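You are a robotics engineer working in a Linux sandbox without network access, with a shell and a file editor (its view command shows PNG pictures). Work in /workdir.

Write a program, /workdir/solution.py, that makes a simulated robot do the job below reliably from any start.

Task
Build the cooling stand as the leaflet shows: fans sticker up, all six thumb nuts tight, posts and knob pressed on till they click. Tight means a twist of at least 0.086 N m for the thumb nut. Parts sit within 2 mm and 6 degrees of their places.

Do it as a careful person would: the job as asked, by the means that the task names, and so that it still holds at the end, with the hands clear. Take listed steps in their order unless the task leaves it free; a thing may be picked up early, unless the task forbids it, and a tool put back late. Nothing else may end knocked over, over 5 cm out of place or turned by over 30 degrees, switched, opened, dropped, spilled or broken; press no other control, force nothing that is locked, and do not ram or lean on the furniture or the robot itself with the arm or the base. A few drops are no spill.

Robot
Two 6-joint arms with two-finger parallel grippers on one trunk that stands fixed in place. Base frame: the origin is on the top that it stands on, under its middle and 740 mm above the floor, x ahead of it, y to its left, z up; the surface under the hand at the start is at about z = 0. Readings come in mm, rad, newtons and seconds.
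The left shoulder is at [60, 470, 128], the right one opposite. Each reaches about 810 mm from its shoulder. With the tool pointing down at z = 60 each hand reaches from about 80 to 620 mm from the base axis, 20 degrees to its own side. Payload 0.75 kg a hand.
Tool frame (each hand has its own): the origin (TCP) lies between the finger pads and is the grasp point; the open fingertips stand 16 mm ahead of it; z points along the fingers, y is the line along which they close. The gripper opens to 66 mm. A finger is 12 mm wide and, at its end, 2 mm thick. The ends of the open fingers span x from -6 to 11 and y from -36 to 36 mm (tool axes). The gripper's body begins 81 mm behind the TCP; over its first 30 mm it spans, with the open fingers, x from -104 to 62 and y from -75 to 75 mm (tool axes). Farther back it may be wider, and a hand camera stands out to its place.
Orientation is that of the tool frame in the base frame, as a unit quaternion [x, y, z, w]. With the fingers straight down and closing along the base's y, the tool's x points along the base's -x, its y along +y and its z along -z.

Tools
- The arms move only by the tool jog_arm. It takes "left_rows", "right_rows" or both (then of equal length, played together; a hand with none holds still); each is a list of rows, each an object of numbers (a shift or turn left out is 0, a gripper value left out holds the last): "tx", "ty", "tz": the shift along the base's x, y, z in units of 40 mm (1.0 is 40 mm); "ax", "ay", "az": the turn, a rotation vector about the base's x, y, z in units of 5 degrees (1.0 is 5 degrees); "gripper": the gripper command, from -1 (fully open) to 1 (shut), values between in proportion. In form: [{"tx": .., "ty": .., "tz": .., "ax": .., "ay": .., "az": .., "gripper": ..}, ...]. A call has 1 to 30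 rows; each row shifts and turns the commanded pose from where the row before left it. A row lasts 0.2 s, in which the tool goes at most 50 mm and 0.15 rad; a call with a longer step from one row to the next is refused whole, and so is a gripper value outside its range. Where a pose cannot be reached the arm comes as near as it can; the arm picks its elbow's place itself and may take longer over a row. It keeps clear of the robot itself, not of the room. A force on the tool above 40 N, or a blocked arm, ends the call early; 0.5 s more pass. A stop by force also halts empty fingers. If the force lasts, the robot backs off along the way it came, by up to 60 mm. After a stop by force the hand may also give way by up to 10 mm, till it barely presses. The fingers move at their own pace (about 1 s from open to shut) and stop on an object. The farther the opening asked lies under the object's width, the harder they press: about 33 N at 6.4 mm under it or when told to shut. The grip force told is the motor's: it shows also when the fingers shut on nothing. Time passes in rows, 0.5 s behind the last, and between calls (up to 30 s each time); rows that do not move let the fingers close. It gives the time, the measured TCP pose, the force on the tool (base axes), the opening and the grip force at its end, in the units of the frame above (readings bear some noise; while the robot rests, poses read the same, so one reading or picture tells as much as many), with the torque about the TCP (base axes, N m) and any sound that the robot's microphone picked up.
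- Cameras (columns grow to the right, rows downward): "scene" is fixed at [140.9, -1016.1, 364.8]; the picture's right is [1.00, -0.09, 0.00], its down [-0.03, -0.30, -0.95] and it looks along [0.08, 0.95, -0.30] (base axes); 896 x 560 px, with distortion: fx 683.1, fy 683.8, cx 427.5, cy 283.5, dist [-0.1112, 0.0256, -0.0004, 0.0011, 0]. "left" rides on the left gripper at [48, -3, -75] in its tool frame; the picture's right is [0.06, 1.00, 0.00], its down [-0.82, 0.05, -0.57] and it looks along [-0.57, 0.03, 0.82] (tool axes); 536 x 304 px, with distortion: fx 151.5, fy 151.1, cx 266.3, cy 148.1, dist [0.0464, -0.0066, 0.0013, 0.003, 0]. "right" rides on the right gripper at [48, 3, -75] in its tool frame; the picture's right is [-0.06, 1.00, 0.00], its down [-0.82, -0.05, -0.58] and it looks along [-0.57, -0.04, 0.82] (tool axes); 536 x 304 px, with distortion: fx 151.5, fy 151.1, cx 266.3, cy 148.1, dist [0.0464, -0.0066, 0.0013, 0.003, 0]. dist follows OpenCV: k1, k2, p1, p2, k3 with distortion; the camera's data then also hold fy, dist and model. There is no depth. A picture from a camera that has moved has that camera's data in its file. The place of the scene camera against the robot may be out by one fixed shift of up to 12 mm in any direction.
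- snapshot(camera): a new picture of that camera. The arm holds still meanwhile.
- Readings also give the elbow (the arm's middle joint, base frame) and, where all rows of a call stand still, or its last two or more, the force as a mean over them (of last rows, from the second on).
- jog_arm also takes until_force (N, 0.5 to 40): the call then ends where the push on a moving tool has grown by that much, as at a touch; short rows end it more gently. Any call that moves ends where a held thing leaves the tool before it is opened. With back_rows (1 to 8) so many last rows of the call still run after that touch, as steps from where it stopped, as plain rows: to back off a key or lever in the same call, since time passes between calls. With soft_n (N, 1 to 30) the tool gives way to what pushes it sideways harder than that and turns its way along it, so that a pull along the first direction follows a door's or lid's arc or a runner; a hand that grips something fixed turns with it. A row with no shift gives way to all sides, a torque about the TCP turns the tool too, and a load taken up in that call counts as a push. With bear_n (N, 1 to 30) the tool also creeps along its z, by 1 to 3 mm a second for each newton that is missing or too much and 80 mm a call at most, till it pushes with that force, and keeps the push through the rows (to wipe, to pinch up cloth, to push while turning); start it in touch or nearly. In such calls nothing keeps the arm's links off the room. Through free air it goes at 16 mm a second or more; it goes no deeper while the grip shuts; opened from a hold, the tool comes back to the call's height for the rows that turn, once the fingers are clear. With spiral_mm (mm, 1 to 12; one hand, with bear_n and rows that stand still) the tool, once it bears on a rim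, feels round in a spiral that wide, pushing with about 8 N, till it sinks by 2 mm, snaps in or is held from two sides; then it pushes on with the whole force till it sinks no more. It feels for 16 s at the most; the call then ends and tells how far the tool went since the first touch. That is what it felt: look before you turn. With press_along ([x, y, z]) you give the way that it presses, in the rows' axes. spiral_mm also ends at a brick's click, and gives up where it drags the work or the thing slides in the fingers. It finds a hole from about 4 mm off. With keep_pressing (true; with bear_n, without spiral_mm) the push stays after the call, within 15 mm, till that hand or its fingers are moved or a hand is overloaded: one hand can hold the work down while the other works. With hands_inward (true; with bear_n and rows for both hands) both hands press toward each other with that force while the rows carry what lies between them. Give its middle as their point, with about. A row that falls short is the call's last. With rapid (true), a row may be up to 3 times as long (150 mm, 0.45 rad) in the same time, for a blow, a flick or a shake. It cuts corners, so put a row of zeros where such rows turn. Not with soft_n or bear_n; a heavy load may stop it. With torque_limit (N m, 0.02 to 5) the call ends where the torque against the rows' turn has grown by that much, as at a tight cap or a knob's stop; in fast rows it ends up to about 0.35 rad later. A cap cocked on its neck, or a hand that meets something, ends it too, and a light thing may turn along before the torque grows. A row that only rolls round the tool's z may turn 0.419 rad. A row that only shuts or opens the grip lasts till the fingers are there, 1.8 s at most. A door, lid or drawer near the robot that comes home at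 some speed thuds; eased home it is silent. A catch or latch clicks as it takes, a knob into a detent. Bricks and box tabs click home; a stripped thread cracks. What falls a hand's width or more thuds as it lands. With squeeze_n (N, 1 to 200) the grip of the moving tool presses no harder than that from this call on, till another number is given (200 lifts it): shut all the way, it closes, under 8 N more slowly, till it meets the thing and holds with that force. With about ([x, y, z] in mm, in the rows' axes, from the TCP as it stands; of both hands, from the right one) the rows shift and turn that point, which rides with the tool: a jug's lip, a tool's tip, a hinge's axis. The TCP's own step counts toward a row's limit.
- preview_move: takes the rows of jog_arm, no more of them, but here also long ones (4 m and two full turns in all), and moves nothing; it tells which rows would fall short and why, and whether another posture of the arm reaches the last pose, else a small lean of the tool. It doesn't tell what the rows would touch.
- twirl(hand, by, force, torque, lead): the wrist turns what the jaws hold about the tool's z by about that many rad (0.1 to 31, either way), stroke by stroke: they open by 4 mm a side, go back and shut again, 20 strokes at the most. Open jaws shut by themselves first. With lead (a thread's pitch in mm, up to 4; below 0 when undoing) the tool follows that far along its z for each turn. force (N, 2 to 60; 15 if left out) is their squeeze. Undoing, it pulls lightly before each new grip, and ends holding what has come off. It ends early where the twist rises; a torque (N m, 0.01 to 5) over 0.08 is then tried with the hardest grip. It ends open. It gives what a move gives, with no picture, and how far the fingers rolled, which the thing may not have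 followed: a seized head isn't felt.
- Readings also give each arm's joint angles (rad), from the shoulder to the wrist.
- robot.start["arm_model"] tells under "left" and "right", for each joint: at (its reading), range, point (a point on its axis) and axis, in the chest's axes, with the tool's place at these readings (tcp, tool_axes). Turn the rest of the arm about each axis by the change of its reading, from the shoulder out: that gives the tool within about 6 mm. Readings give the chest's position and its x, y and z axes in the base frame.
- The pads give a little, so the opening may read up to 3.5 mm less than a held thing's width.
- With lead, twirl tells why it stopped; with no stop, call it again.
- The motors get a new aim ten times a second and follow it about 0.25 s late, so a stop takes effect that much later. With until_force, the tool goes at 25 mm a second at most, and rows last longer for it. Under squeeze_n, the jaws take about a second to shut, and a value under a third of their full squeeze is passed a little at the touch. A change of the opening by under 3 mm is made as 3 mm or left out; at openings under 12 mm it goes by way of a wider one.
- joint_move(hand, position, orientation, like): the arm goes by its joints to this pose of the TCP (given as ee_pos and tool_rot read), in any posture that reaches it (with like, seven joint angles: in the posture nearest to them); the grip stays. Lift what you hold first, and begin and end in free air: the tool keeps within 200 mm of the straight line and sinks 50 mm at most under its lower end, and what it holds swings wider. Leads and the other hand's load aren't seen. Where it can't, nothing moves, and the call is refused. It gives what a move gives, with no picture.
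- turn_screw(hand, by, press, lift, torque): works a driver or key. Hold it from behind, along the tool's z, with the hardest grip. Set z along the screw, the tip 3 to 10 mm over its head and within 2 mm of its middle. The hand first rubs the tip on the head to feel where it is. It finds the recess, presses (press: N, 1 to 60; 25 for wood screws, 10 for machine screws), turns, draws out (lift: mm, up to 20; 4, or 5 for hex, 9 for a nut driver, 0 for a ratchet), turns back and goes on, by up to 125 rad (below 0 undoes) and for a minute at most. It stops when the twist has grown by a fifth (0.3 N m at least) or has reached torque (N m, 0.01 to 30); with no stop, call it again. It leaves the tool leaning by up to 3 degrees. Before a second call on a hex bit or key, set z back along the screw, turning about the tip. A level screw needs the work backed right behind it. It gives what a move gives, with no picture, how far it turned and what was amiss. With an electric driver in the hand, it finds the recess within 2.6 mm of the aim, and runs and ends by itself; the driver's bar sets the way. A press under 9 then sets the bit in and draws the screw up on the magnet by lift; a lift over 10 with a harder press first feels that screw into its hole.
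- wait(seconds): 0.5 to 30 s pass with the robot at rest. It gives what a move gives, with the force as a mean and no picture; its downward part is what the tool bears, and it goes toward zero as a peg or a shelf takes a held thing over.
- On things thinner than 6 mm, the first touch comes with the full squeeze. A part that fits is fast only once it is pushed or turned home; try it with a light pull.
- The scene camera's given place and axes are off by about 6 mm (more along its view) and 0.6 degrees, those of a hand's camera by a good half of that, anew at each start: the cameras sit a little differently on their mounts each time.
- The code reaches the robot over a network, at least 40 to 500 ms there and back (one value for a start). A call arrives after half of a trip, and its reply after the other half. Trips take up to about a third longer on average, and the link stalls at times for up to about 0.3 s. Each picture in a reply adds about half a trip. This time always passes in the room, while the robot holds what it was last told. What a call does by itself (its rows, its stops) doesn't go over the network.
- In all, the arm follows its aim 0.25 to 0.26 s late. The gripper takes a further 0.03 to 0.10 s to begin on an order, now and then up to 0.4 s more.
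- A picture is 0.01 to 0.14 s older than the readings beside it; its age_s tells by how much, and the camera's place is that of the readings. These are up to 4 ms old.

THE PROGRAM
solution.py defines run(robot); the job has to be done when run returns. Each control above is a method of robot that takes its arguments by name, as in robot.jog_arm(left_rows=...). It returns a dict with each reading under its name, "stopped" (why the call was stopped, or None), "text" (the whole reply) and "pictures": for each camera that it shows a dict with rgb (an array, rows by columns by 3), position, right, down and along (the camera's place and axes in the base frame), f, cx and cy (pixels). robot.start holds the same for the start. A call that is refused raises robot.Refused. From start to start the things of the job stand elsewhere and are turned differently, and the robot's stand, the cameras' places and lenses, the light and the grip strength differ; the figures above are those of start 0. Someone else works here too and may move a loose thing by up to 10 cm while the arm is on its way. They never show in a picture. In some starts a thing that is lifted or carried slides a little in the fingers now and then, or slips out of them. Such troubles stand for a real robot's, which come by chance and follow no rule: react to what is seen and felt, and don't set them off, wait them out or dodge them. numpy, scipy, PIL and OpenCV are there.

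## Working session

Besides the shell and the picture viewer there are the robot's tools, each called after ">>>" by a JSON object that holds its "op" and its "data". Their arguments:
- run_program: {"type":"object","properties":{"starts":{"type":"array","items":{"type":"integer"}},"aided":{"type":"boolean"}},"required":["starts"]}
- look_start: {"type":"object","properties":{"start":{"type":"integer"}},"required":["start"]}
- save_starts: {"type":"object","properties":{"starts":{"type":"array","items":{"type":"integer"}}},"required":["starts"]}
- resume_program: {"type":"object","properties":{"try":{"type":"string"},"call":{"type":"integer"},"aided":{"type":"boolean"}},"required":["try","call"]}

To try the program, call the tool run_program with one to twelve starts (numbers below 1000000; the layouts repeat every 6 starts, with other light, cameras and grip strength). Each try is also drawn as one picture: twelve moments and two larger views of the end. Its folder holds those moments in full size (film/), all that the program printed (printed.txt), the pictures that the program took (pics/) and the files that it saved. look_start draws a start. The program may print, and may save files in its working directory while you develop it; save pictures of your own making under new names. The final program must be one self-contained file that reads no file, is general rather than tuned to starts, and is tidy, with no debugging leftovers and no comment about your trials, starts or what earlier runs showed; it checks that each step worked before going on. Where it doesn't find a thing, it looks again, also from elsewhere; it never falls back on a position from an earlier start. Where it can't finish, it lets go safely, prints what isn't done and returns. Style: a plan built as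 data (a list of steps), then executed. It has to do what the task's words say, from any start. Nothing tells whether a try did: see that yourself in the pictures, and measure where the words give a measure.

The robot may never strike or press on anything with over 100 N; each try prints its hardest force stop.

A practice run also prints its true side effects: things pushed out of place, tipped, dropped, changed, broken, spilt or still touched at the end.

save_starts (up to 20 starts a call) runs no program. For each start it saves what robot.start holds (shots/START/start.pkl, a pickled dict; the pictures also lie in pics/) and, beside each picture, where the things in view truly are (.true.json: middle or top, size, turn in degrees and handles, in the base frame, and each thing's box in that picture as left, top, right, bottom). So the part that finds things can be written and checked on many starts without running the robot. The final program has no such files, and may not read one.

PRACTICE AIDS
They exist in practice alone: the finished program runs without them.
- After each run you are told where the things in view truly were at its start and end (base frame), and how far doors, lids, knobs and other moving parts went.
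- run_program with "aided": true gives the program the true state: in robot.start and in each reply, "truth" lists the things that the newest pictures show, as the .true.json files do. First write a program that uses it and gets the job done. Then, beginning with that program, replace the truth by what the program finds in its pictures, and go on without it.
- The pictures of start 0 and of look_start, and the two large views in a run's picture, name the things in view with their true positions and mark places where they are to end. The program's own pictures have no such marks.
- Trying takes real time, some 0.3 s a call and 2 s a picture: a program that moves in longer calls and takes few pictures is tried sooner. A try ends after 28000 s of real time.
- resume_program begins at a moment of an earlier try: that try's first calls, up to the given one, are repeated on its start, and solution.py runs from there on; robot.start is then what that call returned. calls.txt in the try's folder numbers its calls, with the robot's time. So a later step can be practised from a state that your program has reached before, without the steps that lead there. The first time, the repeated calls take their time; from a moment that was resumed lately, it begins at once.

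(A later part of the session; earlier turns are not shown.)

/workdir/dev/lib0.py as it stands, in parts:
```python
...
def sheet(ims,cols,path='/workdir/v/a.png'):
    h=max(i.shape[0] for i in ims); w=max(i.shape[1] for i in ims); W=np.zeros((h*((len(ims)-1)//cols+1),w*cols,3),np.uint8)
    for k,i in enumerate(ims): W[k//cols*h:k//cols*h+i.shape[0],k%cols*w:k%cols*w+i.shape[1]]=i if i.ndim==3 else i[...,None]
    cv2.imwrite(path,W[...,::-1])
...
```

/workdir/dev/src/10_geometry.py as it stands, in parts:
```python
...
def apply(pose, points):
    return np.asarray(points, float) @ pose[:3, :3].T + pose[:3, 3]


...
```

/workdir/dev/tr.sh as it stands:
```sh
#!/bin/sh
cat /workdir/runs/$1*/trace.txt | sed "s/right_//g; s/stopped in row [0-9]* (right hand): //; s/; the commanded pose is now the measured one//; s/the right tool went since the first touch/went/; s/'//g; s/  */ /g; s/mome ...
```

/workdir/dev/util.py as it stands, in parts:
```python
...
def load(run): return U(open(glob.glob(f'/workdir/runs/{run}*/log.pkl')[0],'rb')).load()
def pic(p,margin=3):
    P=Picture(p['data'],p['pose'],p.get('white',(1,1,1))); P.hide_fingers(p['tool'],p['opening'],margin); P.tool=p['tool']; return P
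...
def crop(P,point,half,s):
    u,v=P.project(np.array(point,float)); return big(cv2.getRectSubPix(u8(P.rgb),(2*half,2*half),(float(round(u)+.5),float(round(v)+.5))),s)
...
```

>>> {"op": "run_program", "data": {"starts": [42,43,44,45,46,47], "aided": true}}

```text
start 42: the program ran to its end; ended at 1641 s after 816 calls; force stops 0; side effects: none; picture: runs/022_start42/film.png
truly, at the start (base frame, mm): cooling stand base middle [274.0, -206.0, 31.0], turned -85.0 degrees; dust filter middle [198.0, 60.0, 4.0], turned -81.0 degrees; white fan middle [104.0, -21.0, 8.0], turned -71.0 degrees; finger guard middle [268.0, -420.0, 11.0], turned -84.0 degrees; dust filter middle [309.0, 107.0, 4.0], turned -69.0 degrees; white fan middle [280.0, 4.0, 8.0], turned -89.0 degrees; finger guard middle [349.0, -411.0, 11.0], turned -84.0 degrees; dust filter middle [406.0, 96.0, 4.0], turned -80.0 degrees; white fan middle [421.0, -31.0, 8.0], turned -92.0 degrees; finger guard middle [431.0, -402.0, 11.0], turned -84.0 degrees; thumb nut middle [419.0, -179.0, 6.0], turned 127.0 degrees; thumb nut middle [399.0, -93.0, 6.0], turned 96.0 degrees; thumb nut middle [384.0, -168.0, 6.0], turned 99.0 degrees; thumb nut middle [405.0, -246.0, 6.0], turned 80.0 degrees; thumb nut middle [447.0, -247.0, 6.0], turned 80.0 degrees; thumb nut middle [422.0, -313.0, 6.0], turned 66.0 degrees
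truly, at the end (base frame, mm): cooling stand base middle [274.0, -206.0, 31.0], turned -85.0 degrees; dust filter middle [278.0, -289.0, 55.0], turned 116.0 degrees; white fan middle [296.0, -280.0, 43.0], turned -175.0 degrees; finger guard middle [322.0, -278.0, 52.0], turned -84.0 degrees; dust filter middle [288.0, -204.0, 32.0], turned -174.0 degrees; white fan middle [300.0, -339.0, 36.0], turned -148.0 degrees; finger guard middle [289.0, -204.0, 52.0], turned -85.0 degrees; dust filter middle [296.0, -279.0, 32.0], turned -175.0 degrees; white fan middle [289.0, -205.0, 43.0], turned -174.0 degrees; finger guard middle [289.0, -204.0, 55.0], turned -85.0 degrees; thumb nut middle [419.0, -179.0, 6.0], turned 127.0 degrees; thumb nut middle [399.0, -93.0, 6.0], turned 96.0 degrees; thumb nut middle [384.0, -168.0, 6.0], turned 99.0 degrees; thumb nut middle [405.0, -246.0, 6.0], turned 80.0 degrees; thumb nut middle [447.0, -247.0, 6.0], turned 80.0 degrees; thumb nut middle [422.0, -313.0, 6.0], turned 66.0 degrees
gave up at finger guard 3

start 43: the program ran to its end; ended at 954 s after 560 calls; force stops 0; side effects: none; picture: runs/022_start43/film.png
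truly, at the start (base frame, mm): cooling stand base middle [258.0, -204.0, 31.0], turned -87.0 degrees; dust filter middle [95.0, -29.0, 4.0], turned -55.0 degrees; white fan middle [179.0, -5.0, 8.0], turned -99.0 degrees; finger guard middle [269.0, -416.0, 11.0], turned -96.0 degrees; dust filter middle [212.0, 108.0, 4.0], turned -75.0 degrees; white fan middle [256.0, -3.0, 8.0], turned -76.0 degrees; finger guard middle [351.0, -425.0, 11.0], turned -96.0 degrees; dust filter middle [308.0, 114.0, 4.0], turned -89.0 degrees; white fan middle [414.0, -20.0, 8.0], turned -74.0 degrees; finger guard middle [432.0, -434.0, 11.0], turned -96.0 degrees; thumb nut middle [312.0, 1.0, 6.0], turned 90.0 degrees; thumb nut middle [434.0, -184.0, 6.0], turned 111.0 degrees; thumb nut middle [367.0, -115.0, 6.0], turned 115.0 degrees; thumb nut middle [431.0, -243.0, 6.0], turned 63.0 degrees; thumb nut middle [377.0, -239.0, 6.0], turned 102.0 degrees; thumb nut middle [393.0, -282.0, 6.0], turned 78.0 degrees
truly, at the end (base frame, mm): cooling stand base middle [258.0, -204.0, 31.0], turned -87.0 degrees; dust filter middle [269.0, -128.0, 32.0], turned 3.0 degrees; white fan middle [273.0, -203.0, 43.0], turned -87.0 degrees; finger guard middle [273.0, -202.0, 52.0], turned 4.0 degrees; dust filter middle [273.0, -203.0, 32.0], turned 3.0 degrees; white fan middle [268.0, -129.0, 43.0], turned 3.0 degrees; finger guard middle [269.0, -128.0, 52.0], turned 3.0 degrees; dust filter middle [278.0, -278.0, 32.0], turned -87.0 degrees; white fan middle [277.0, -278.0, 43.0], turned -177.0 degrees; finger guard middle [278.0, -278.0, 52.0], turned -87.0 degrees; thumb nut middle [312.0, 1.0, 6.0], turned 90.0 degrees; thumb nut middle [434.0, -184.0, 6.0], turned 111.0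 degrees; thumb nut middle [367.0, -115.0, 6.0], turned 115.0 degrees; thumb nut middle [431.0, -243.0, 6.0], turned 63.0 degrees; thumb nut middle [377.0, -239.0, 6.0], turned 102.0 degrees; thumb nut middle [393.0, -282.0, 6.0], turned 78.0 degrees
done; retries 9

start 44: the program crashed; ended at 599 s after 341 calls; force stops 0; side effects: cs filter2 is still touched; picture: runs/022_start44/film.png
truly, at the start (base frame, mm): cooling stand base middle [224.0, -214.0, 31.0], turned -114.0 degrees; dust filter middle [226.0, 117.0, 4.0], turned -113.0 degrees; white fan middle [169.0, -1.0, 8.0], turned -70.0 degrees; finger guard middle [251.0, -436.0, 11.0], turned -89.0 degrees; dust filter middle [306.0, 90.0, 4.0], turned -90.0 degrees; white fan middle [280.0, -3.0, 8.0], turned -110.0 degrees; finger guard middle [333.0, -435.0, 11.0], turned -89.0 degrees; dust filter middle [398.0, 94.0, 4.0], turned -67.0 degrees; white fan middle [402.0, 0.0, 8.0], turned -80.0 degrees; finger guard middle [415.0, -433.0, 11.0], turned -89.0 degrees; thumb nut middle [435.0, -149.0, 6.0], turned 110.0 degrees; thumb nut middle [452.0, -238.0, 6.0], turned 88.0 degrees; thumb nut middle [390.0, -130.0, 6.0], turned 100.0 degrees; thumb nut middle [406.0, -192.0, 6.0], turned 102.0 degrees; thumb nut middle [403.0, -256.0, 6.0], turned 105.0 degrees; thumb nut middle [409.0, -315.0, 6.0], turned 128.0 degrees
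truly, at the end (base frame, mm): cooling stand base middle [224.0, -214.0, 31.0], turned -114.0 degrees; dust filter middle [268.0, -152.0, 32.0], turned 156.0 degrees; white fan middle [169.0, -1.0, 8.0], turned -70.0 degrees; finger guard middle [251.0, -436.0, 11.0], turned -89.0 degrees; dust filter middle [237.0, -220.0, 32.0], turned -114.0 degrees; white fan middle [280.0, -3.0, 8.0], turned -110.0 degrees; finger guard middle [333.0, -435.0, 11.0], turned -89.0 degrees; dust filter middle [457.0, 100.0, 108.0], turned -64.0 degrees; white fan middle [402.0, 0.0, 8.0], turned -80.0 degrees; finger guard middle [415.0, -433.0, 11.0], turned -89.0 degrees; thumb nut middle [435.0, -149.0, 6.0], turned 110.0 degrees; thumb nut middle [452.0, -238.0, 6.0], turned 88.0 degrees; thumb nut middle [390.0, -130.0, 6.0], turned 100.0 degrees; thumb nut middle [406.0, -192.0, 6.0], turned 102.0 degrees; thumb nut middle [403.0, -256.0, 6.0], turned 105.0 degrees; thumb nut middle [409.0, -315.0, 6.0], turned 128.0 degrees
gave up at dust filter 3
Traceback (most recent call last):
  File "solution.py", line 1703, in run
    if attempt==ATTEMPTS: print('gave up at',step.name); B.withdraw(); return
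                                                         ~~~~~~~~~~^^
  File "solution.py", line 1571, in withdraw
    self.put_down(arm)
    ~~~~~~~~~~~~~^^^^^
  File "solution.py", line 1347, in put_down
    if arm.allowed(arm.route(tool, kind.travel_height)[1:]):
                   ~~~~~~~~~^^^^^^^^^^^^^^^^^^^^^^^^^^
  File "solution.py", line 897, in route
    raise Failed(f"the {self.side} arm cannot reach that far")
<run_path>.Failed: the left arm cannot reach that far

start 45: the program ran to its end; ended at 478 s after 286 calls; force stops 0; side effects: none; picture: runs/022_start45/film.png
truly, at the start (base frame, mm): cooling stand base middle [241.0, -199.0, 31.0], turned -90.0 degrees; dust filter middle [115.0, -49.0, 4.0], turned -105.0 degrees; white fan middle [110.0, -134.0, 8.0], turned -82.0 degrees; finger guard middle [179.0, -389.0, 11.0], turned -95.0 degrees; dust filter middle [203.0, 118.0, 4.0], turned -91.0 degrees; white fan middle [275.0, 5.0, 8.0], turned -96.0 degrees; finger guard middle [260.0, -395.0, 11.0], turned -95.0 degrees; dust filter middle [472.0, 73.0, 4.0], turned -76.0 degrees; white fan middle [387.0, -6.0, 8.0], turned -94.0 degrees; finger guard middle [342.0, -402.0, 11.0], turned -95.0 degrees; thumb nut middle [403.0, -89.0, 6.0], turned 92.0 degrees; thumb nut middle [345.0, -140.0, 6.0], turned 78.0 degrees; thumb nut middle [352.0, -187.0, 6.0], turned 97.0 degrees; thumb nut middle [347.0, -268.0, 6.0], turned 122.0 degrees; thumb nut middle [415.0, -300.0, 6.0], turned 104.0 degrees; thumb nut middle [395.0, -208.0, 6.0], turned 99.0 degrees
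truly, at the end (base frame, mm): cooling stand base middle [240.0, -201.0, 31.0], turned -90.0 degrees; dust filter middle [256.0, -126.0, 32.0], turned -90.0 degrees; white fan middle [110.0, -134.0, 8.0], turned -82.0 degrees; finger guard middle [179.0, -389.0, 11.0], turned -95.0 degrees; dust filter middle [219.0, -128.0, 38.0], turned 158.0 degrees; white fan middle [275.0, 5.0, 8.0], turned -96.0 degrees; finger guard middle [260.0, -395.0, 11.0], turned -95.0 degrees; dust filter middle [472.0, 73.0, 4.0], turned -76.0 degrees; white fan middle [387.0, -6.0, 8.0], turned -94.0 degrees; finger guard middle [342.0, -402.0, 11.0], turned -95.0 degrees; thumb nut middle [403.0, -89.0, 6.0], turned 92.0 degrees; thumb nut middle [345.0, -140.0, 6.0], turned 78.0 degrees; thumb nut middle [352.0, -187.0, 6.0], turned 97.0 degrees; thumb nut middle [347.0, -268.0, 6.0], turned 122.0 degrees; thumb nut middle [415.0, -300.0, 6.0], turned 104.0 degrees; thumb nut middle [395.0, -208.0, 6.0], turned 99.0 degrees
gave up at dust filter 2

start 46: the program ran to its end; ended at 628 s after 367 calls; force stops 1, the hardest at 47 N; side effects: none; picture: runs/022_start46/film.png
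truly, at the start (base frame, mm): cooling stand base middle [248.0, -216.0, 31.0], turned -105.0 degrees; dust filter middle [151.0, 81.0, 4.0], turned -91.0 degrees; white fan middle [202.0, -13.0, 8.0], turned -84.0 degrees; finger guard middle [222.0, -420.0, 11.0], turned -94.0 degrees; dust filter middle [297.0, 93.0, 4.0], turned -77.0 degrees; white fan middle [279.0, 3.0, 8.0], turned -103.0 degrees; finger guard middle [304.0, -425.0, 11.0], turned -94.0 degrees; dust filter middle [435.0, 99.0, 4.0], turned -89.0 degrees; white fan middle [412.0, 1.0, 8.0], turned -78.0 degrees; finger guard middle [386.0, -431.0, 11.0], turned -94.0 degrees; thumb nut middle [434.0, -220.0, 6.0], turned 65.0 degrees; thumb nut middle [386.0, -138.0, 6.0], turned 104.0 degrees; thumb nut middle [388.0, -203.0, 6.0], turned 91.0 degrees; thumb nut middle [422.0, -281.0, 6.0], turned 82.0 degrees; thumb nut middle [386.0, -289.0, 6.0], turned 92.0 degrees; thumb nut middle [419.0, -331.0, 6.0], turned 111.0 degrees
truly, at the end (base frame, mm): cooling stand base middle [248.0, -215.0, 31.0], turned -105.0 degrees; dust filter middle [283.0, -146.0, 32.0], turned -105.0 degrees; white fan middle [202.0, -13.0, 8.0], turned -84.0 degrees; finger guard middle [222.0, -420.0, 11.0], turned -94.0 degrees; dust filter middle [262.0, -219.0, 32.0], turned -105.0 degrees; white fan middle [279.0, 3.0, 8.0], turned -103.0 degrees; finger guard middle [304.0, -425.0, 11.0], turned -94.0 degrees; dust filter middle [247.0, -289.0, 32.0], turned -4.0 degrees; white fan middle [412.0, 1.0, 8.0], turned -78.0 degrees; finger guard middle [386.0, -431.0, 11.0], turned -94.0 degrees; thumb nut middle [434.0, -220.0, 6.0], turned 65.0 degrees; thumb nut middle [386.0, -138.0, 6.0], turned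 104.0 degrees; thumb nut middle [388.0, -203.0, 6.0], turned 91.0 degrees; thumb nut middle [422.0, -281.0, 6.0], turned 82.0 degrees; thumb nut middle [386.0, -289.0, 6.0], turned 92.0 degrees; thumb nut middle [419.0, -331.0, 6.0], turned 111.0 degrees
gave up at dust filter 3

start 47: the program ran to its end; ended at 1366 s after 791 calls; force stops 0; side effects: none; picture: runs/022_start47/film.png
truly, at the start (base frame, mm): cooling stand base middle [224.0, -209.0, 31.0], turned -68.0 degrees; dust filter middle [226.0, 123.0, 4.0], turned -82.0 degrees; white fan middle [145.0, 2.0, 8.0], turned -95.0 degrees; finger guard middle [261.0, -418.0, 11.0], turned -90.0 degrees; dust filter middle [296.0, 97.0, 4.0], turned -87.0 degrees; white fan middle [313.0, -8.0, 8.0], turned -90.0 degrees; finger guard middle [343.0, -418.0, 11.0], turned -90.0 degrees; dust filter middle [382.0, 123.0, 4.0], turned -77.0 degrees; white fan middle [429.0, 4.0, 8.0], turned -90.0 degrees; finger guard middle [425.0, -418.0, 11.0], turned -90.0 degrees; thumb nut middle [400.0, -47.0, 6.0], turned 59.0 degrees; thumb nut middle [425.0, -213.0, 6.0], turned 72.0 degrees; thumb nut middle [377.0, -118.0, 6.0], turned 103.0 degrees; thumb nut middle [371.0, -240.0, 6.0], turned 125.0 degrees; thumb nut middle [402.0, -284.0, 6.0], turned 84.0 degrees; thumb nut middle [426.0, -353.0, 6.0], turned 55.0 degrees
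truly, at the end (base frame, mm): cooling stand base middle [224.0, -209.0, 31.0], turned -68.0 degrees; dust filter middle [237.0, -204.0, 32.0], turned -158.0 degrees; white fan middle [210.0, -134.0, 43.0], turned -158.0 degrees; finger guard middle [265.0, -273.0, 52.0], turned -68.0 degrees; dust filter middle [210.0, -134.0, 32.0], turned 112.0 degrees; white fan middle [237.0, -203.0, 43.0], turned -158.0 degrees; finger guard middle [210.0, -135.0, 52.0], turned -68.0 degrees; dust filter middle [265.0, -274.0, 32.0], turned -158.0 degrees; white fan middle [266.0, -273.0, 43.0], turned -158.0 degrees; finger guard middle [237.0, -204.0, 52.0], turned -68.0 degrees; thumb nut middle [400.0, -47.0, 6.0], turned 59.0 degrees; thumb nut middle [425.0, -213.0, 6.0], turned 72.0 degrees; thumb nut middle [377.0, -118.0, 6.0], turned 103.0 degrees; thumb nut middle [371.0, -240.0, 6.0], turned 125.0 degrees; thumb nut middle [402.0, -284.0, 6.0], turned 84.0 degrees; thumb nut middle [426.0, -353.0, 6.0], turned 55.0 degrees
done; retries 10
```

```bash
cd /workdir/dev; ./tr.sh 022_start42 | grep -v "settle\|grip \|^survey\|tap\|  base [01]\|took\|again [01].* 0. 0\|short" | sed 's/np.float64//g; s/array//g' | cut -c1-170 | head -60
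```

```text
finding the base 0 t 0.0
finding the parts 39 t 64.5
dust filter 1 75 t 134.4
 grasp right dust filter [187.72 67.57 6.02] spin 24 pitch 8 x 2
 again 1.0 [187.16 67.49 6.04 -0.21 0.05 100.32]
 grasp right dust filter [187.16 67.49 6.04] spin 114 pitch 0 x 2
 again 1.0 [ 187.37 66.92 6.54 0.64 -0.04 -169.89]
 held 92 0.9 71 [-0.05 0.63 0.46 -0.23 -0.02 0.12] [ 0.48 0.63 12.53]
 base 1.0 53 [ 268.16 -197.55 27.93 0.02 0. -83.59]
 DROPPED 98 put_on [ 275.56 -120.27 78. ]
 FAILED 100 the dust filter slipped out of the fingers
dust filter 1 100 t 187.3
 base again 0.83 151 [ 268.3 -197.21 28.04 0.03 0.02 -83.52]
 sought 114 [((0.92), ([ 275.34, -120.29, 34.23, -0.12, -0.45, 6.44])), ((0.92), ([ 275.27, -120.49, 34.71, 2.66, -0.67, 6.63])), ((0.91), ([ 275.32, -120.45, 34.67, 1.78
 base 0.98 79 [ 268.33 -197.35 28.27 0.06 -0.03 -83.5 ]
 check 117 0.93 82 [-0.47 0.4 -0.74 0.06 -0.14 -0.13]
dust filter 2 117 t 225.0
 grasp left dust filter [298.04 117.02 6.83] spin -12 pitch 0 x 2
 again 1.0 [298.06 116.3 6.95 -0.09 -0.1 -68.24]
 grasp left dust filter [298.06 116.3 6.95] spin -12 pitch 0 x 2
 again 1.0 [297.72 116.45 7.57 -0.07 -0.13 -68.23]
 grasp right dust filter [175. 50. 8.] spin 28 pitch 0 x 2
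 again 1.0 [176.79 51.02 5.91 -0.24 0.01 105.21]
 grasp right dust filter [176.79 51.02 5.91] spin 28 pitch 0 x 2
 again 1.0 [176.41 50.97 6.5 -0.46 -0.2 105.37]
 held 184 0.94 72 [-0.85 0.09 0.75 -0.06 0.13 -0.17] [ 3.01 0.72 10.9 ]
 base 0.99 78 [ 268.47 -197.14 28.15 0.06 -0.02 -83.55]
 DROPPED 191 put_on [ 286.57 -195.34 79.83]
 FAILED 193 the dust filter slipped out of the fingers
dust filter 2 193 t 370.8
 sought 207 [((0.99), ([ 282.72, -195.2 , 35.01, 0.08, -1.65, 6.9 ])), ((0.99), ([ 282.74, -195.2 , 35.34, 0.6 , -0.21, 6.85])), ((0.98), ([ 282.61, -195.38, 34.79, -1.43
 base 0.98 96 [ 268.27 -197.28 28.2 0.04 -0.05 -83.52]
 check 210 0.99 87 [-0.44 -0.44 -0.62 -0.19 -0.58 0.02]
dust filter 3 210 t 407.0
 grasp left dust filter [394.89 107.93 6.7 ] spin -32 pitch 0 x 2
 again 1.0 [394.58 106.53 7.06 -0.14 0. -79.1 ]
 grasp left dust filter [394.58 106.53 7.06] spin -32 pitch 0 x 2
 again 1.0 [394.48 106.59 7.46 -0.06 -0.07 -79.1 ]
 grasp right dust filter [175. 50. 8.] spin 28 pitch 0 x 2
 again 1.0 [176.96 50.58 5.89 -0.2 -0.02 105.53]
 grasp right dust filter [176.96 50.58 5.89] spin 28 pitch 0 x 2
 again 1.0 [176.83 50.41 6.76 -0.4 -0.19 105.31]
 DROPPED 249 travel [193.51 6.36 109.86]
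 FAILED 250 the dust filter slipped out of the fingers
dust filter 3 250 t 493.3
 base again 0.9 109 [ 268.33 -197.31 28.11 0.03 0.02 -83.5 ]
 sought 264 [((1.0), ([181.41, 60.52, 4.5 , -0.08, -0.13, 16.3 ])), ((1.0), ([181.48, 60.71, 4.31, 0.41, 0.26, 16.4 ])), ((1.0), ([181.53, 60.59, 4.72, 0.07, 0.25, 16.4 ]
 grasp right dust filter [181.41 60.52 4.5 ] spin 29 pitch 0 x 2
 again 0.99 [181.67 60.28 5.47 -0.78 -0.32 106.23]
 grasp right dust filter [181.67 60.28 5.47] spin 29 pitch 0 x 2
 again 0.98 [181.31 59.7 6.44 -1.33 -0.42 106.12]
 held 282 0.91 70 [-0.52 0.03 1.01 0.23 -0.12 0.05] [2.21 0.74 9.33]
 base 0.97 30 [ 268.81 -197.13 28.08 0.01 -0. -83.67]
 base 0.97 74 [ 268.28 -197.19 28.28 0.01 -0.03 -83.51]
 check 314 0.99 87 [-0.32 0.52 -1.03 0.2 -0.05 -0.29]
fan 1 314 t 615.3
 grasp right fan [269.61 12.24 15.36] spin 26 pitch 0 x 2
 again 1.0 [270.5 12.61 14.03 -0.17 0.08 92.77]
 grasp right fan [270.5 12.61 14.03] spin 26 pitch 0 x 2
 again 1.0 [270.1 12.16 14.46 -0.31 0.08 92.62]
```

```bash
cd /workdir/dev; cat > trf.sh <<'E'
#!/bin/sh
# trf.sh RUN: only steps, drops, failures, searches
./tr.sh $1 | grep "DROPPED\|FAILED\|sought\|base again\|^[a-z]" | grep -v "^survey" | sed 's/np.float64//g; s/array//g; s/\.[0-9]*\([] ,]\)/\1/g; s/[(),]//g; s/  */ /g; s/\]\s*[01]\.[0-9]* \[.*/]/' | cut -c1-110
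E
chmod +x trf.sh; ./trf.sh 022_start42 | awk '/^fan 1/{f=1} f' | head -40 | paste -sd' ' | sed 's/ \(fan\|finger guard\) \([123]\)/\n\1 \2/g' | cut -c1-260
```

```text
fan 1 314 t 615.3  DROPPED 347 press [ 271 -121 57]  FAILED 349 the fan slipped out of the fingers
fan 1 349 t 678.8  base again 0 74 [ 268 -197 28 0 -0 -83 ]  sought 363 [0.99 [ 274 -121 50 -0 -0 6]
fan 2 366 t 715.8  DROPPED 394 press [ 284 -195 75]  FAILED 396 the fan slipped out of the fingers
fan 2 396 t 771.8  base again 0 71 [ 268 -197 28 0 -0 -83]  sought 410 [0.99 [ 283 -195 50 0 -0 5]
fan 3 413 t 807.4  DROPPED 449 press [ 287 -274 53]  FAILED 451 the fan slipped out of the fingers
fan 3 451 t 876.5  base again 0 72 [ 268 -197 27 0 -0 -83]  sought 465 [0.99 [ 291 -270 50 0 -0 6]
finger guard 1 468 t 912.0  DROPPED 483 rise [ 266 -409 50]  FAILED 485 the finger guard slipped out of the fingers
finger guard 1 485 t 942.7  base again 0 71 [ 268 -197 28 0 -0 -83 ]  sought 499 [0.92 [ 264 -408 10 -2 -0 8]
finger guard 2 540 t 1057.5  DROPPED 566 press [ 285 -195 65]  FAILED 568 the finger guard slipped out of the fingers
finger guard 2 568 t 1110.8  base again 1 115 [ 268 -197 28 0 -0 -83 ]  sought 582 [1.0 [ 282 -111 39 9 15 12]  FAILED 585 the finger guard is not where it was
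finger guard 2 585 t 1153.8  base again 0 71 [ 268 -197 28 0 -0 -83]
finger guard 3 620 t 1215.9  FAILED 660 the finger guard is not where it was
finger guard 3 660 t 1287.5  base again 0 71 [ 268 -197 28 0 -0 -83]  sought 711 [1.0 [ 272 -112 34 16 -4 4]  DROPPED 744 put_on [ 310 -269 69]  FAILED 746 the finger guard slipped out of the fingers
```

```bash
cd /workdir/dev; for s in 44 45 46; do echo == $s; ./tr.sh 022_start$s | grep -v "settle\|grip \|^survey\|tap\|  base \|short\|check" | sed 's/np.float64//g; s/array//g; s/[(),]//g;  s/\]\s*[01]\.[0-9]* \[.*/]/; s/  */ /g' | cut -c1-140 | tail -n 27; done
```

```text
== 44
 sought 241 [1.0 [114.83 65.88 5.06 -2.87 3. 7.31]
 grasp right dust filter [114.83 65.88 5.06] spin 13 pitch 0 x 2
 again 0.95 [115.03 66.22 5.81 -0.56 1.92 97.3 ]
 grasp right dust filter [115.03 66.22 5.81] spin 13 pitch 0 x 2
 again 1.0 [114.73 65.78 6.48 -0.81 0.2 97.03]
 took 254 [-0.01 -1.56 -0.02 0.57 -0. -0.28]
 held 257 0.91 72 [ 0.09 0.01 1.52 -0.09 0.2 0.23] [ 0.87 -0.2 9.93]
 base 1.0 77 [ 238.32 -215.79 28.11 0.03 -0.02 -114.28]
 base 1.0 72 [ 238.24 -216.07 28.02 0.01 -0. -114.19]
dust filter 3 279 t 479.9
 grasp left dust filter [413.7 90.85 7.5 ] spin -20 pitch 0 x 2
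 again 1.0 [414.26 90.93 6.61 -0.05 0.04 -67.19]
 grasp left dust filter [414.26 90.93 6.61] spin -20 pitch 0 x 2
 again 0.03 [414.24 90.32 6.64 -0.05 0.04 -67.58]
 FAILED 286 the dust filter is not where it was
dust filter 3 286 t 486.2
 base again 1.0 152 [ 238.32 -216.21 28.01 0.03 0.04 -114.03]
 grasp left dust filter [471.02 99.99 7.35] spin 67 pitch 22 x -12
 again 1.0 [472.65 100.15 7.08 -0.13 0.4 25.58]
 grasp left dust filter [472.65 100.15 7.08] spin 67 pitch 22 x -12
 again 1.0 [472.41 100.47 6.63 -0.2 0.18 25.59]
 took 339 [-0. 0.18 0. 0.06 0. 0.16]
 FAILED 340 the left arm cannot reach that far
dust filter 3 340 t 576.4
 FAILED 341 the left arm cannot reach that far
dust filter 3 341 t 576.4
 FAILED 341 the left arm cannot reach that far
== 45
 FAILED 191 the right arm stopped: the held thing left the tool
dust filter 2 191 t 298.1
 base again 0.97 186 [ 250.16 -200.9 27.86 -0.03 0.07 -90.36]
 sought 205 [1.0 [191.68 45.96 5.97 -1.08 -0.09 28.29]
 grasp right dust filter [191.68 45.96 5.97] spin 43 pitch 0 x 2
 again 1.0 [191.63 46.49 6.41 -0.81 -0.08 118.22]
 grasp right dust filter [191.63 46.49 6.41] spin 43 pitch 0 x 2
 again 1.0 [191.46 46.2 6.69 -0.72 -0.18 118.11]
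 took 221 [-0.01 -1.37 0. -0.02 0. -0.25]
 DROPPED 225 travel [ 266.24 -197.37 112.39]
 FAILED 226 the dust filter slipped out of the fingers
dust filter 2 226 t 357.6
 base again 0.96 190 [ 250.43 -200.79 27.97 -0.03 0.08 -90.36]
 sought 238 [1.0 [ 227.77 -130.7 41.15 -6.48 -10.16 67.93]
 grasp right dust filter [ 227.77 -130.7 41.15] spin -85 pitch -8 x 1
 again 0.97 [ 227.67 -130.65 41.66 1.46 -10.28 -21.62]
 grasp right dust filter [ 227.67 -130.65 41.66] spin -86 pitch 0 x 2
 again 0.99 [ 227.77 -130.82 41.58 1.76 -10.32 -21.53]
 FAILED 250 the fingers did not close on the dust filter
dust filter 2 250 t 404.6
 base again 0.95 187 [ 249.36 -201.98 28.1 -0.03 0.09 -90.13]
 sought 264 [1.0 [ 227.98 -129.66 41.01 -6.81 -9.46 67.76]
 grasp right dust filter [ 227.98 -129.66 41.01] spin 94 pitch 0 x 2
 again 1.0 [ 227.89 -129.66 41.45 -15.76 -3.15 157.21]
 grasp right dust filter [ 227.89 -129.66 41.45] spin 94 pitch 8 x 2
 again 1.0 [ 228.08 -129.71 41.77 -15.76 -3.14 157.17]
 FAILED 281 the fingers did not close on the dust filter
== 46
 again 0.98 [100. 65.36 6.13 0.02 0.2 5.67]
 took 264 [ 0. 0.36 0. 0.21 -0. -0.01]
 held 267 0.89 70 [-0.93 -0.03 0.7 -0.15 0.5 -0.04] [ 3.26 0.16 12.57]
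 base 0.96 93 [ 233.88 -207. 28.01 0. -0. -104.3 ]
 DROPPED 270 g [ 230.82 -277.08 86.92]
 FAILED 272 the dust filter slipped out of the fingers
dust filter 3 272 t 452.6
 base again 0.75 92 [ 233.42 -207.12 28.28 -0.01 -0.02 -104.19]
 sought 284 [1.0 [ 238.65 -274.17 50.73 -0.18 40.6 10.65]
 grasp right dust filter [ 238.65 -274.17 50.73] spin -35 pitch 0 x -12
 again 1.0 [ 237.96 -274.01 51.04 -0.06 40.84 10.43]
 grasp right dust filter [ 237.96 -274.01 51.04] spin -36 pitch 8 x 2
 again 0.95 [ 238.23 -273.97 51.34 -0.33 41.34 10.58]
 FAILED 295 the right arm stopped: the force on the tool passed its limit at 47 N the readings are from after the stop
dust filter 3 295 t 497.0
 base again 0.73 86 [ 233.16 -207.4 28.12 0. 0. -104.23]
 grasp right dust filter [ 238.23 -273.97 51.34] spin -36 pitch 8 x -12
 again 0.3 [ 237.92 -275.56 50.3 0.71 38.86 16.79]
 FAILED 305 the dust filter is not where it was
dust filter 3 305 t 510.6
 base again 0.76 90 [ 233.29 -207.31 28.24 0. -0.01 -104.23]
 sought 353 [0.97 [ 237.33 -277.35 35.25 0.47 -0.88 5.95]
 grasp right dust filter [ 237.33 -277.35 35.25] spin -41 pitch 0 x 2
 again 0.98 [ 237.58 -276.98 35.3 0.19 -0.23 5.82]
 grasp right dust filter [ 237.58 -276.98 35.3 ] spin -42 pitch 0 x 2
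 again 0.99 [ 237.25 -277.18 35.96 -0.33 0.38 5.65]
 FAILED 363 the fingers did not close on the dust filter
```

```bash
cd /workdir/dev; ./tr.sh 022_start45 | grep -B4 "did not close" | cut -c1-140; ./tr.sh 022_start46 | grep -B4 "did not close\|47 N" | cut -c1-140; python3 - <<'E'
from util import *
ims=[]
for st,n in ((45,250),(45,281),(46,295),(46,363)):
    D=load(f'022_start{st}'); p=[p for p in D['pics'] if p['n']<=n][-1]; P=pic(p)
    ims.append(cv2.putText(crop(P,apply(p['tool'],(0,0,40)),80,1.9),f'{st} {p["n"]}',(5,18),0,.6,(255,255,0),1))
    print([(t['centre'],t['tilt']) for t in p['truth'] if 'filter' in t['name'] and t['centre'][2]>20])
sheet(ims,4)
E
```

```text
 again 0.99 [ 227.77 -130.82 41.58 1.76 -10.32 -21.53]
 settle 247 0.45 dz -0.59 lean [ 0.08 -0.14 0.17]
 settle 249 0.57 dz 0.6 lean [-0.3 -0.21 0.36]
 grip 250 0 -> 53.0 32.7 tool [ 228.44 -128.33 53.68]
 FAILED 250 the fingers did not close on the dust filter
--
 again 1.0 [ 228.08 -129.71 41.77 -15.76 -3.14 157.17]
 settle 275 1.04 dz -0.3 lean [0.11 0.09 0.39]
 settle 280 0.72 dz 0.2 lean [ 0.1 -0.01 0.27]
 grip 281 0 -> 53.4 33.3 tool [ 227.92 -127.91 53.37]
 FAILED 281 the fingers did not close on the dust filter
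 again 1.0 [ 237.96 -274.01 51.04 -0.06 40.84 10.43]
 grasp right dust filter [ 237.96 -274.01 51.04] spin -36 pitch 8 x 2
 again 0.95 [ 238.23 -273.97 51.34 -0.33 41.34 10.58]
 settle 294 5.02 dz 6.15 lean [-0.78 1.4 0.3 ]
 FAILED 295 the right arm stopped: the force on the tool passed its limit at 47 N (the readings are from after the stop)
--
 again 0.99 [ 237.25 -277.18 35.96 -0.33 0.38 5.65]
 settle 361 0.54 dz -0.09 lean [-0.08 -0.24 0.61]
 settle 362 0.03 dz 0.3 lean [-0.04 0.07 -0.27]
 grip 363 0 -> 54.6 33.5 tool [ 240.45 -281.88 46.19]
 FAILED 363 the fingers did not close on the dust filter
[([257.0, -123.0, 32.0], 0), ([219.0, -129.0, 38.0], 11)]
[([256.0, -126.0, 32.0], 0), ([219.0, -128.0, 38.0], 11)]
[([283.0, -147.0, 32.0], 0), ([262.0, -220.0, 32.0], 0), ([248.0, -283.0, 49.0], 40)]
[([283.0, -147.0, 32.0], 0), ([262.0, -220.0, 32.0], 0), ([249.0, -286.0, 32.0], 0)]
```

View /workdir/v/a.png

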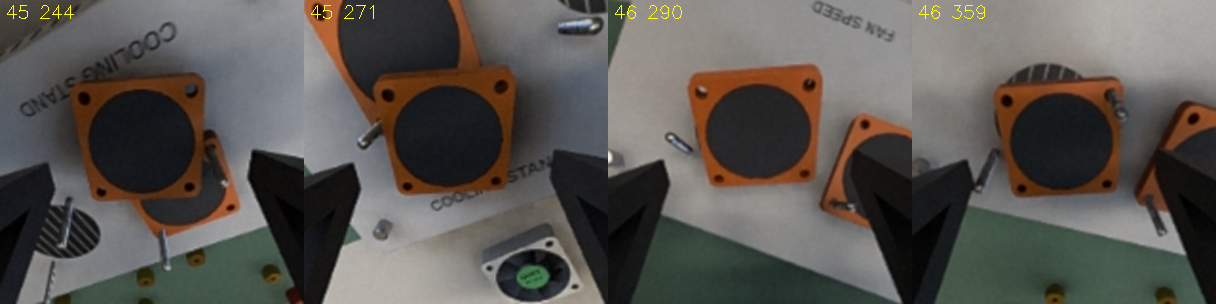

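```bash
cd /workdir; ls dev dev/src; wc -l dev/src/*.py
```

```text
dev:
a1.py
a10.pkl
a10.py
a11.py
a12.py
a13.py
a14.py
a15.py
a16.py
a17.py
a18.py
a19.py
a2.pkl
a2.py
a20.py
a21.py
a22.py
a23.py
a24.py
a25.py
a26.py
a27.py
a28.py
a29.py
a3.py
a30.py
a31.py
a32.py
a33.py
a34.py
a35.py
a36.py
a37.py
a38.py
a39.py
a4.py
a40.py
a41.py
a42.py
a43.py
a44.py
a45.py
a46.py
a47.py
a48.py
a49.py
a5.py
a50.py
a51.py
a52.py
a53.py
a6.py
a7.py
a8.py
a9.py
c_drop.py
cal0.pkl
cal1.pkl
cal4.pkl
e1.py
e10.py
e11.py
e12.py
e13.py
e2.py
e3.py
e4.py
e5.py
e6.py
e7.py
e8.py
e9.py
kin0.py
lib0.py
log.py
mk.sh
rig0.py
short.txt
src
src_ctx3
src_ctx4
tr.sh
trf.sh
util.py
vc.py
vw.py

dev/src:
10_geometry.py
20_picture.py
30_base.py
35_parts.py
40_arm.py
50_bench.py
60_builder.py
70_run.py
   84 dev/src/10_geometry.py
  175 dev/src/20_picture.py
   54 dev/src/30_base.py
  292 dev/src/35_parts.py
  361 dev/src/40_arm.py
   92 dev/src/50_bench.py
  516 dev/src/60_builder.py
   28 dev/src/70_run.py
 1602 total
```

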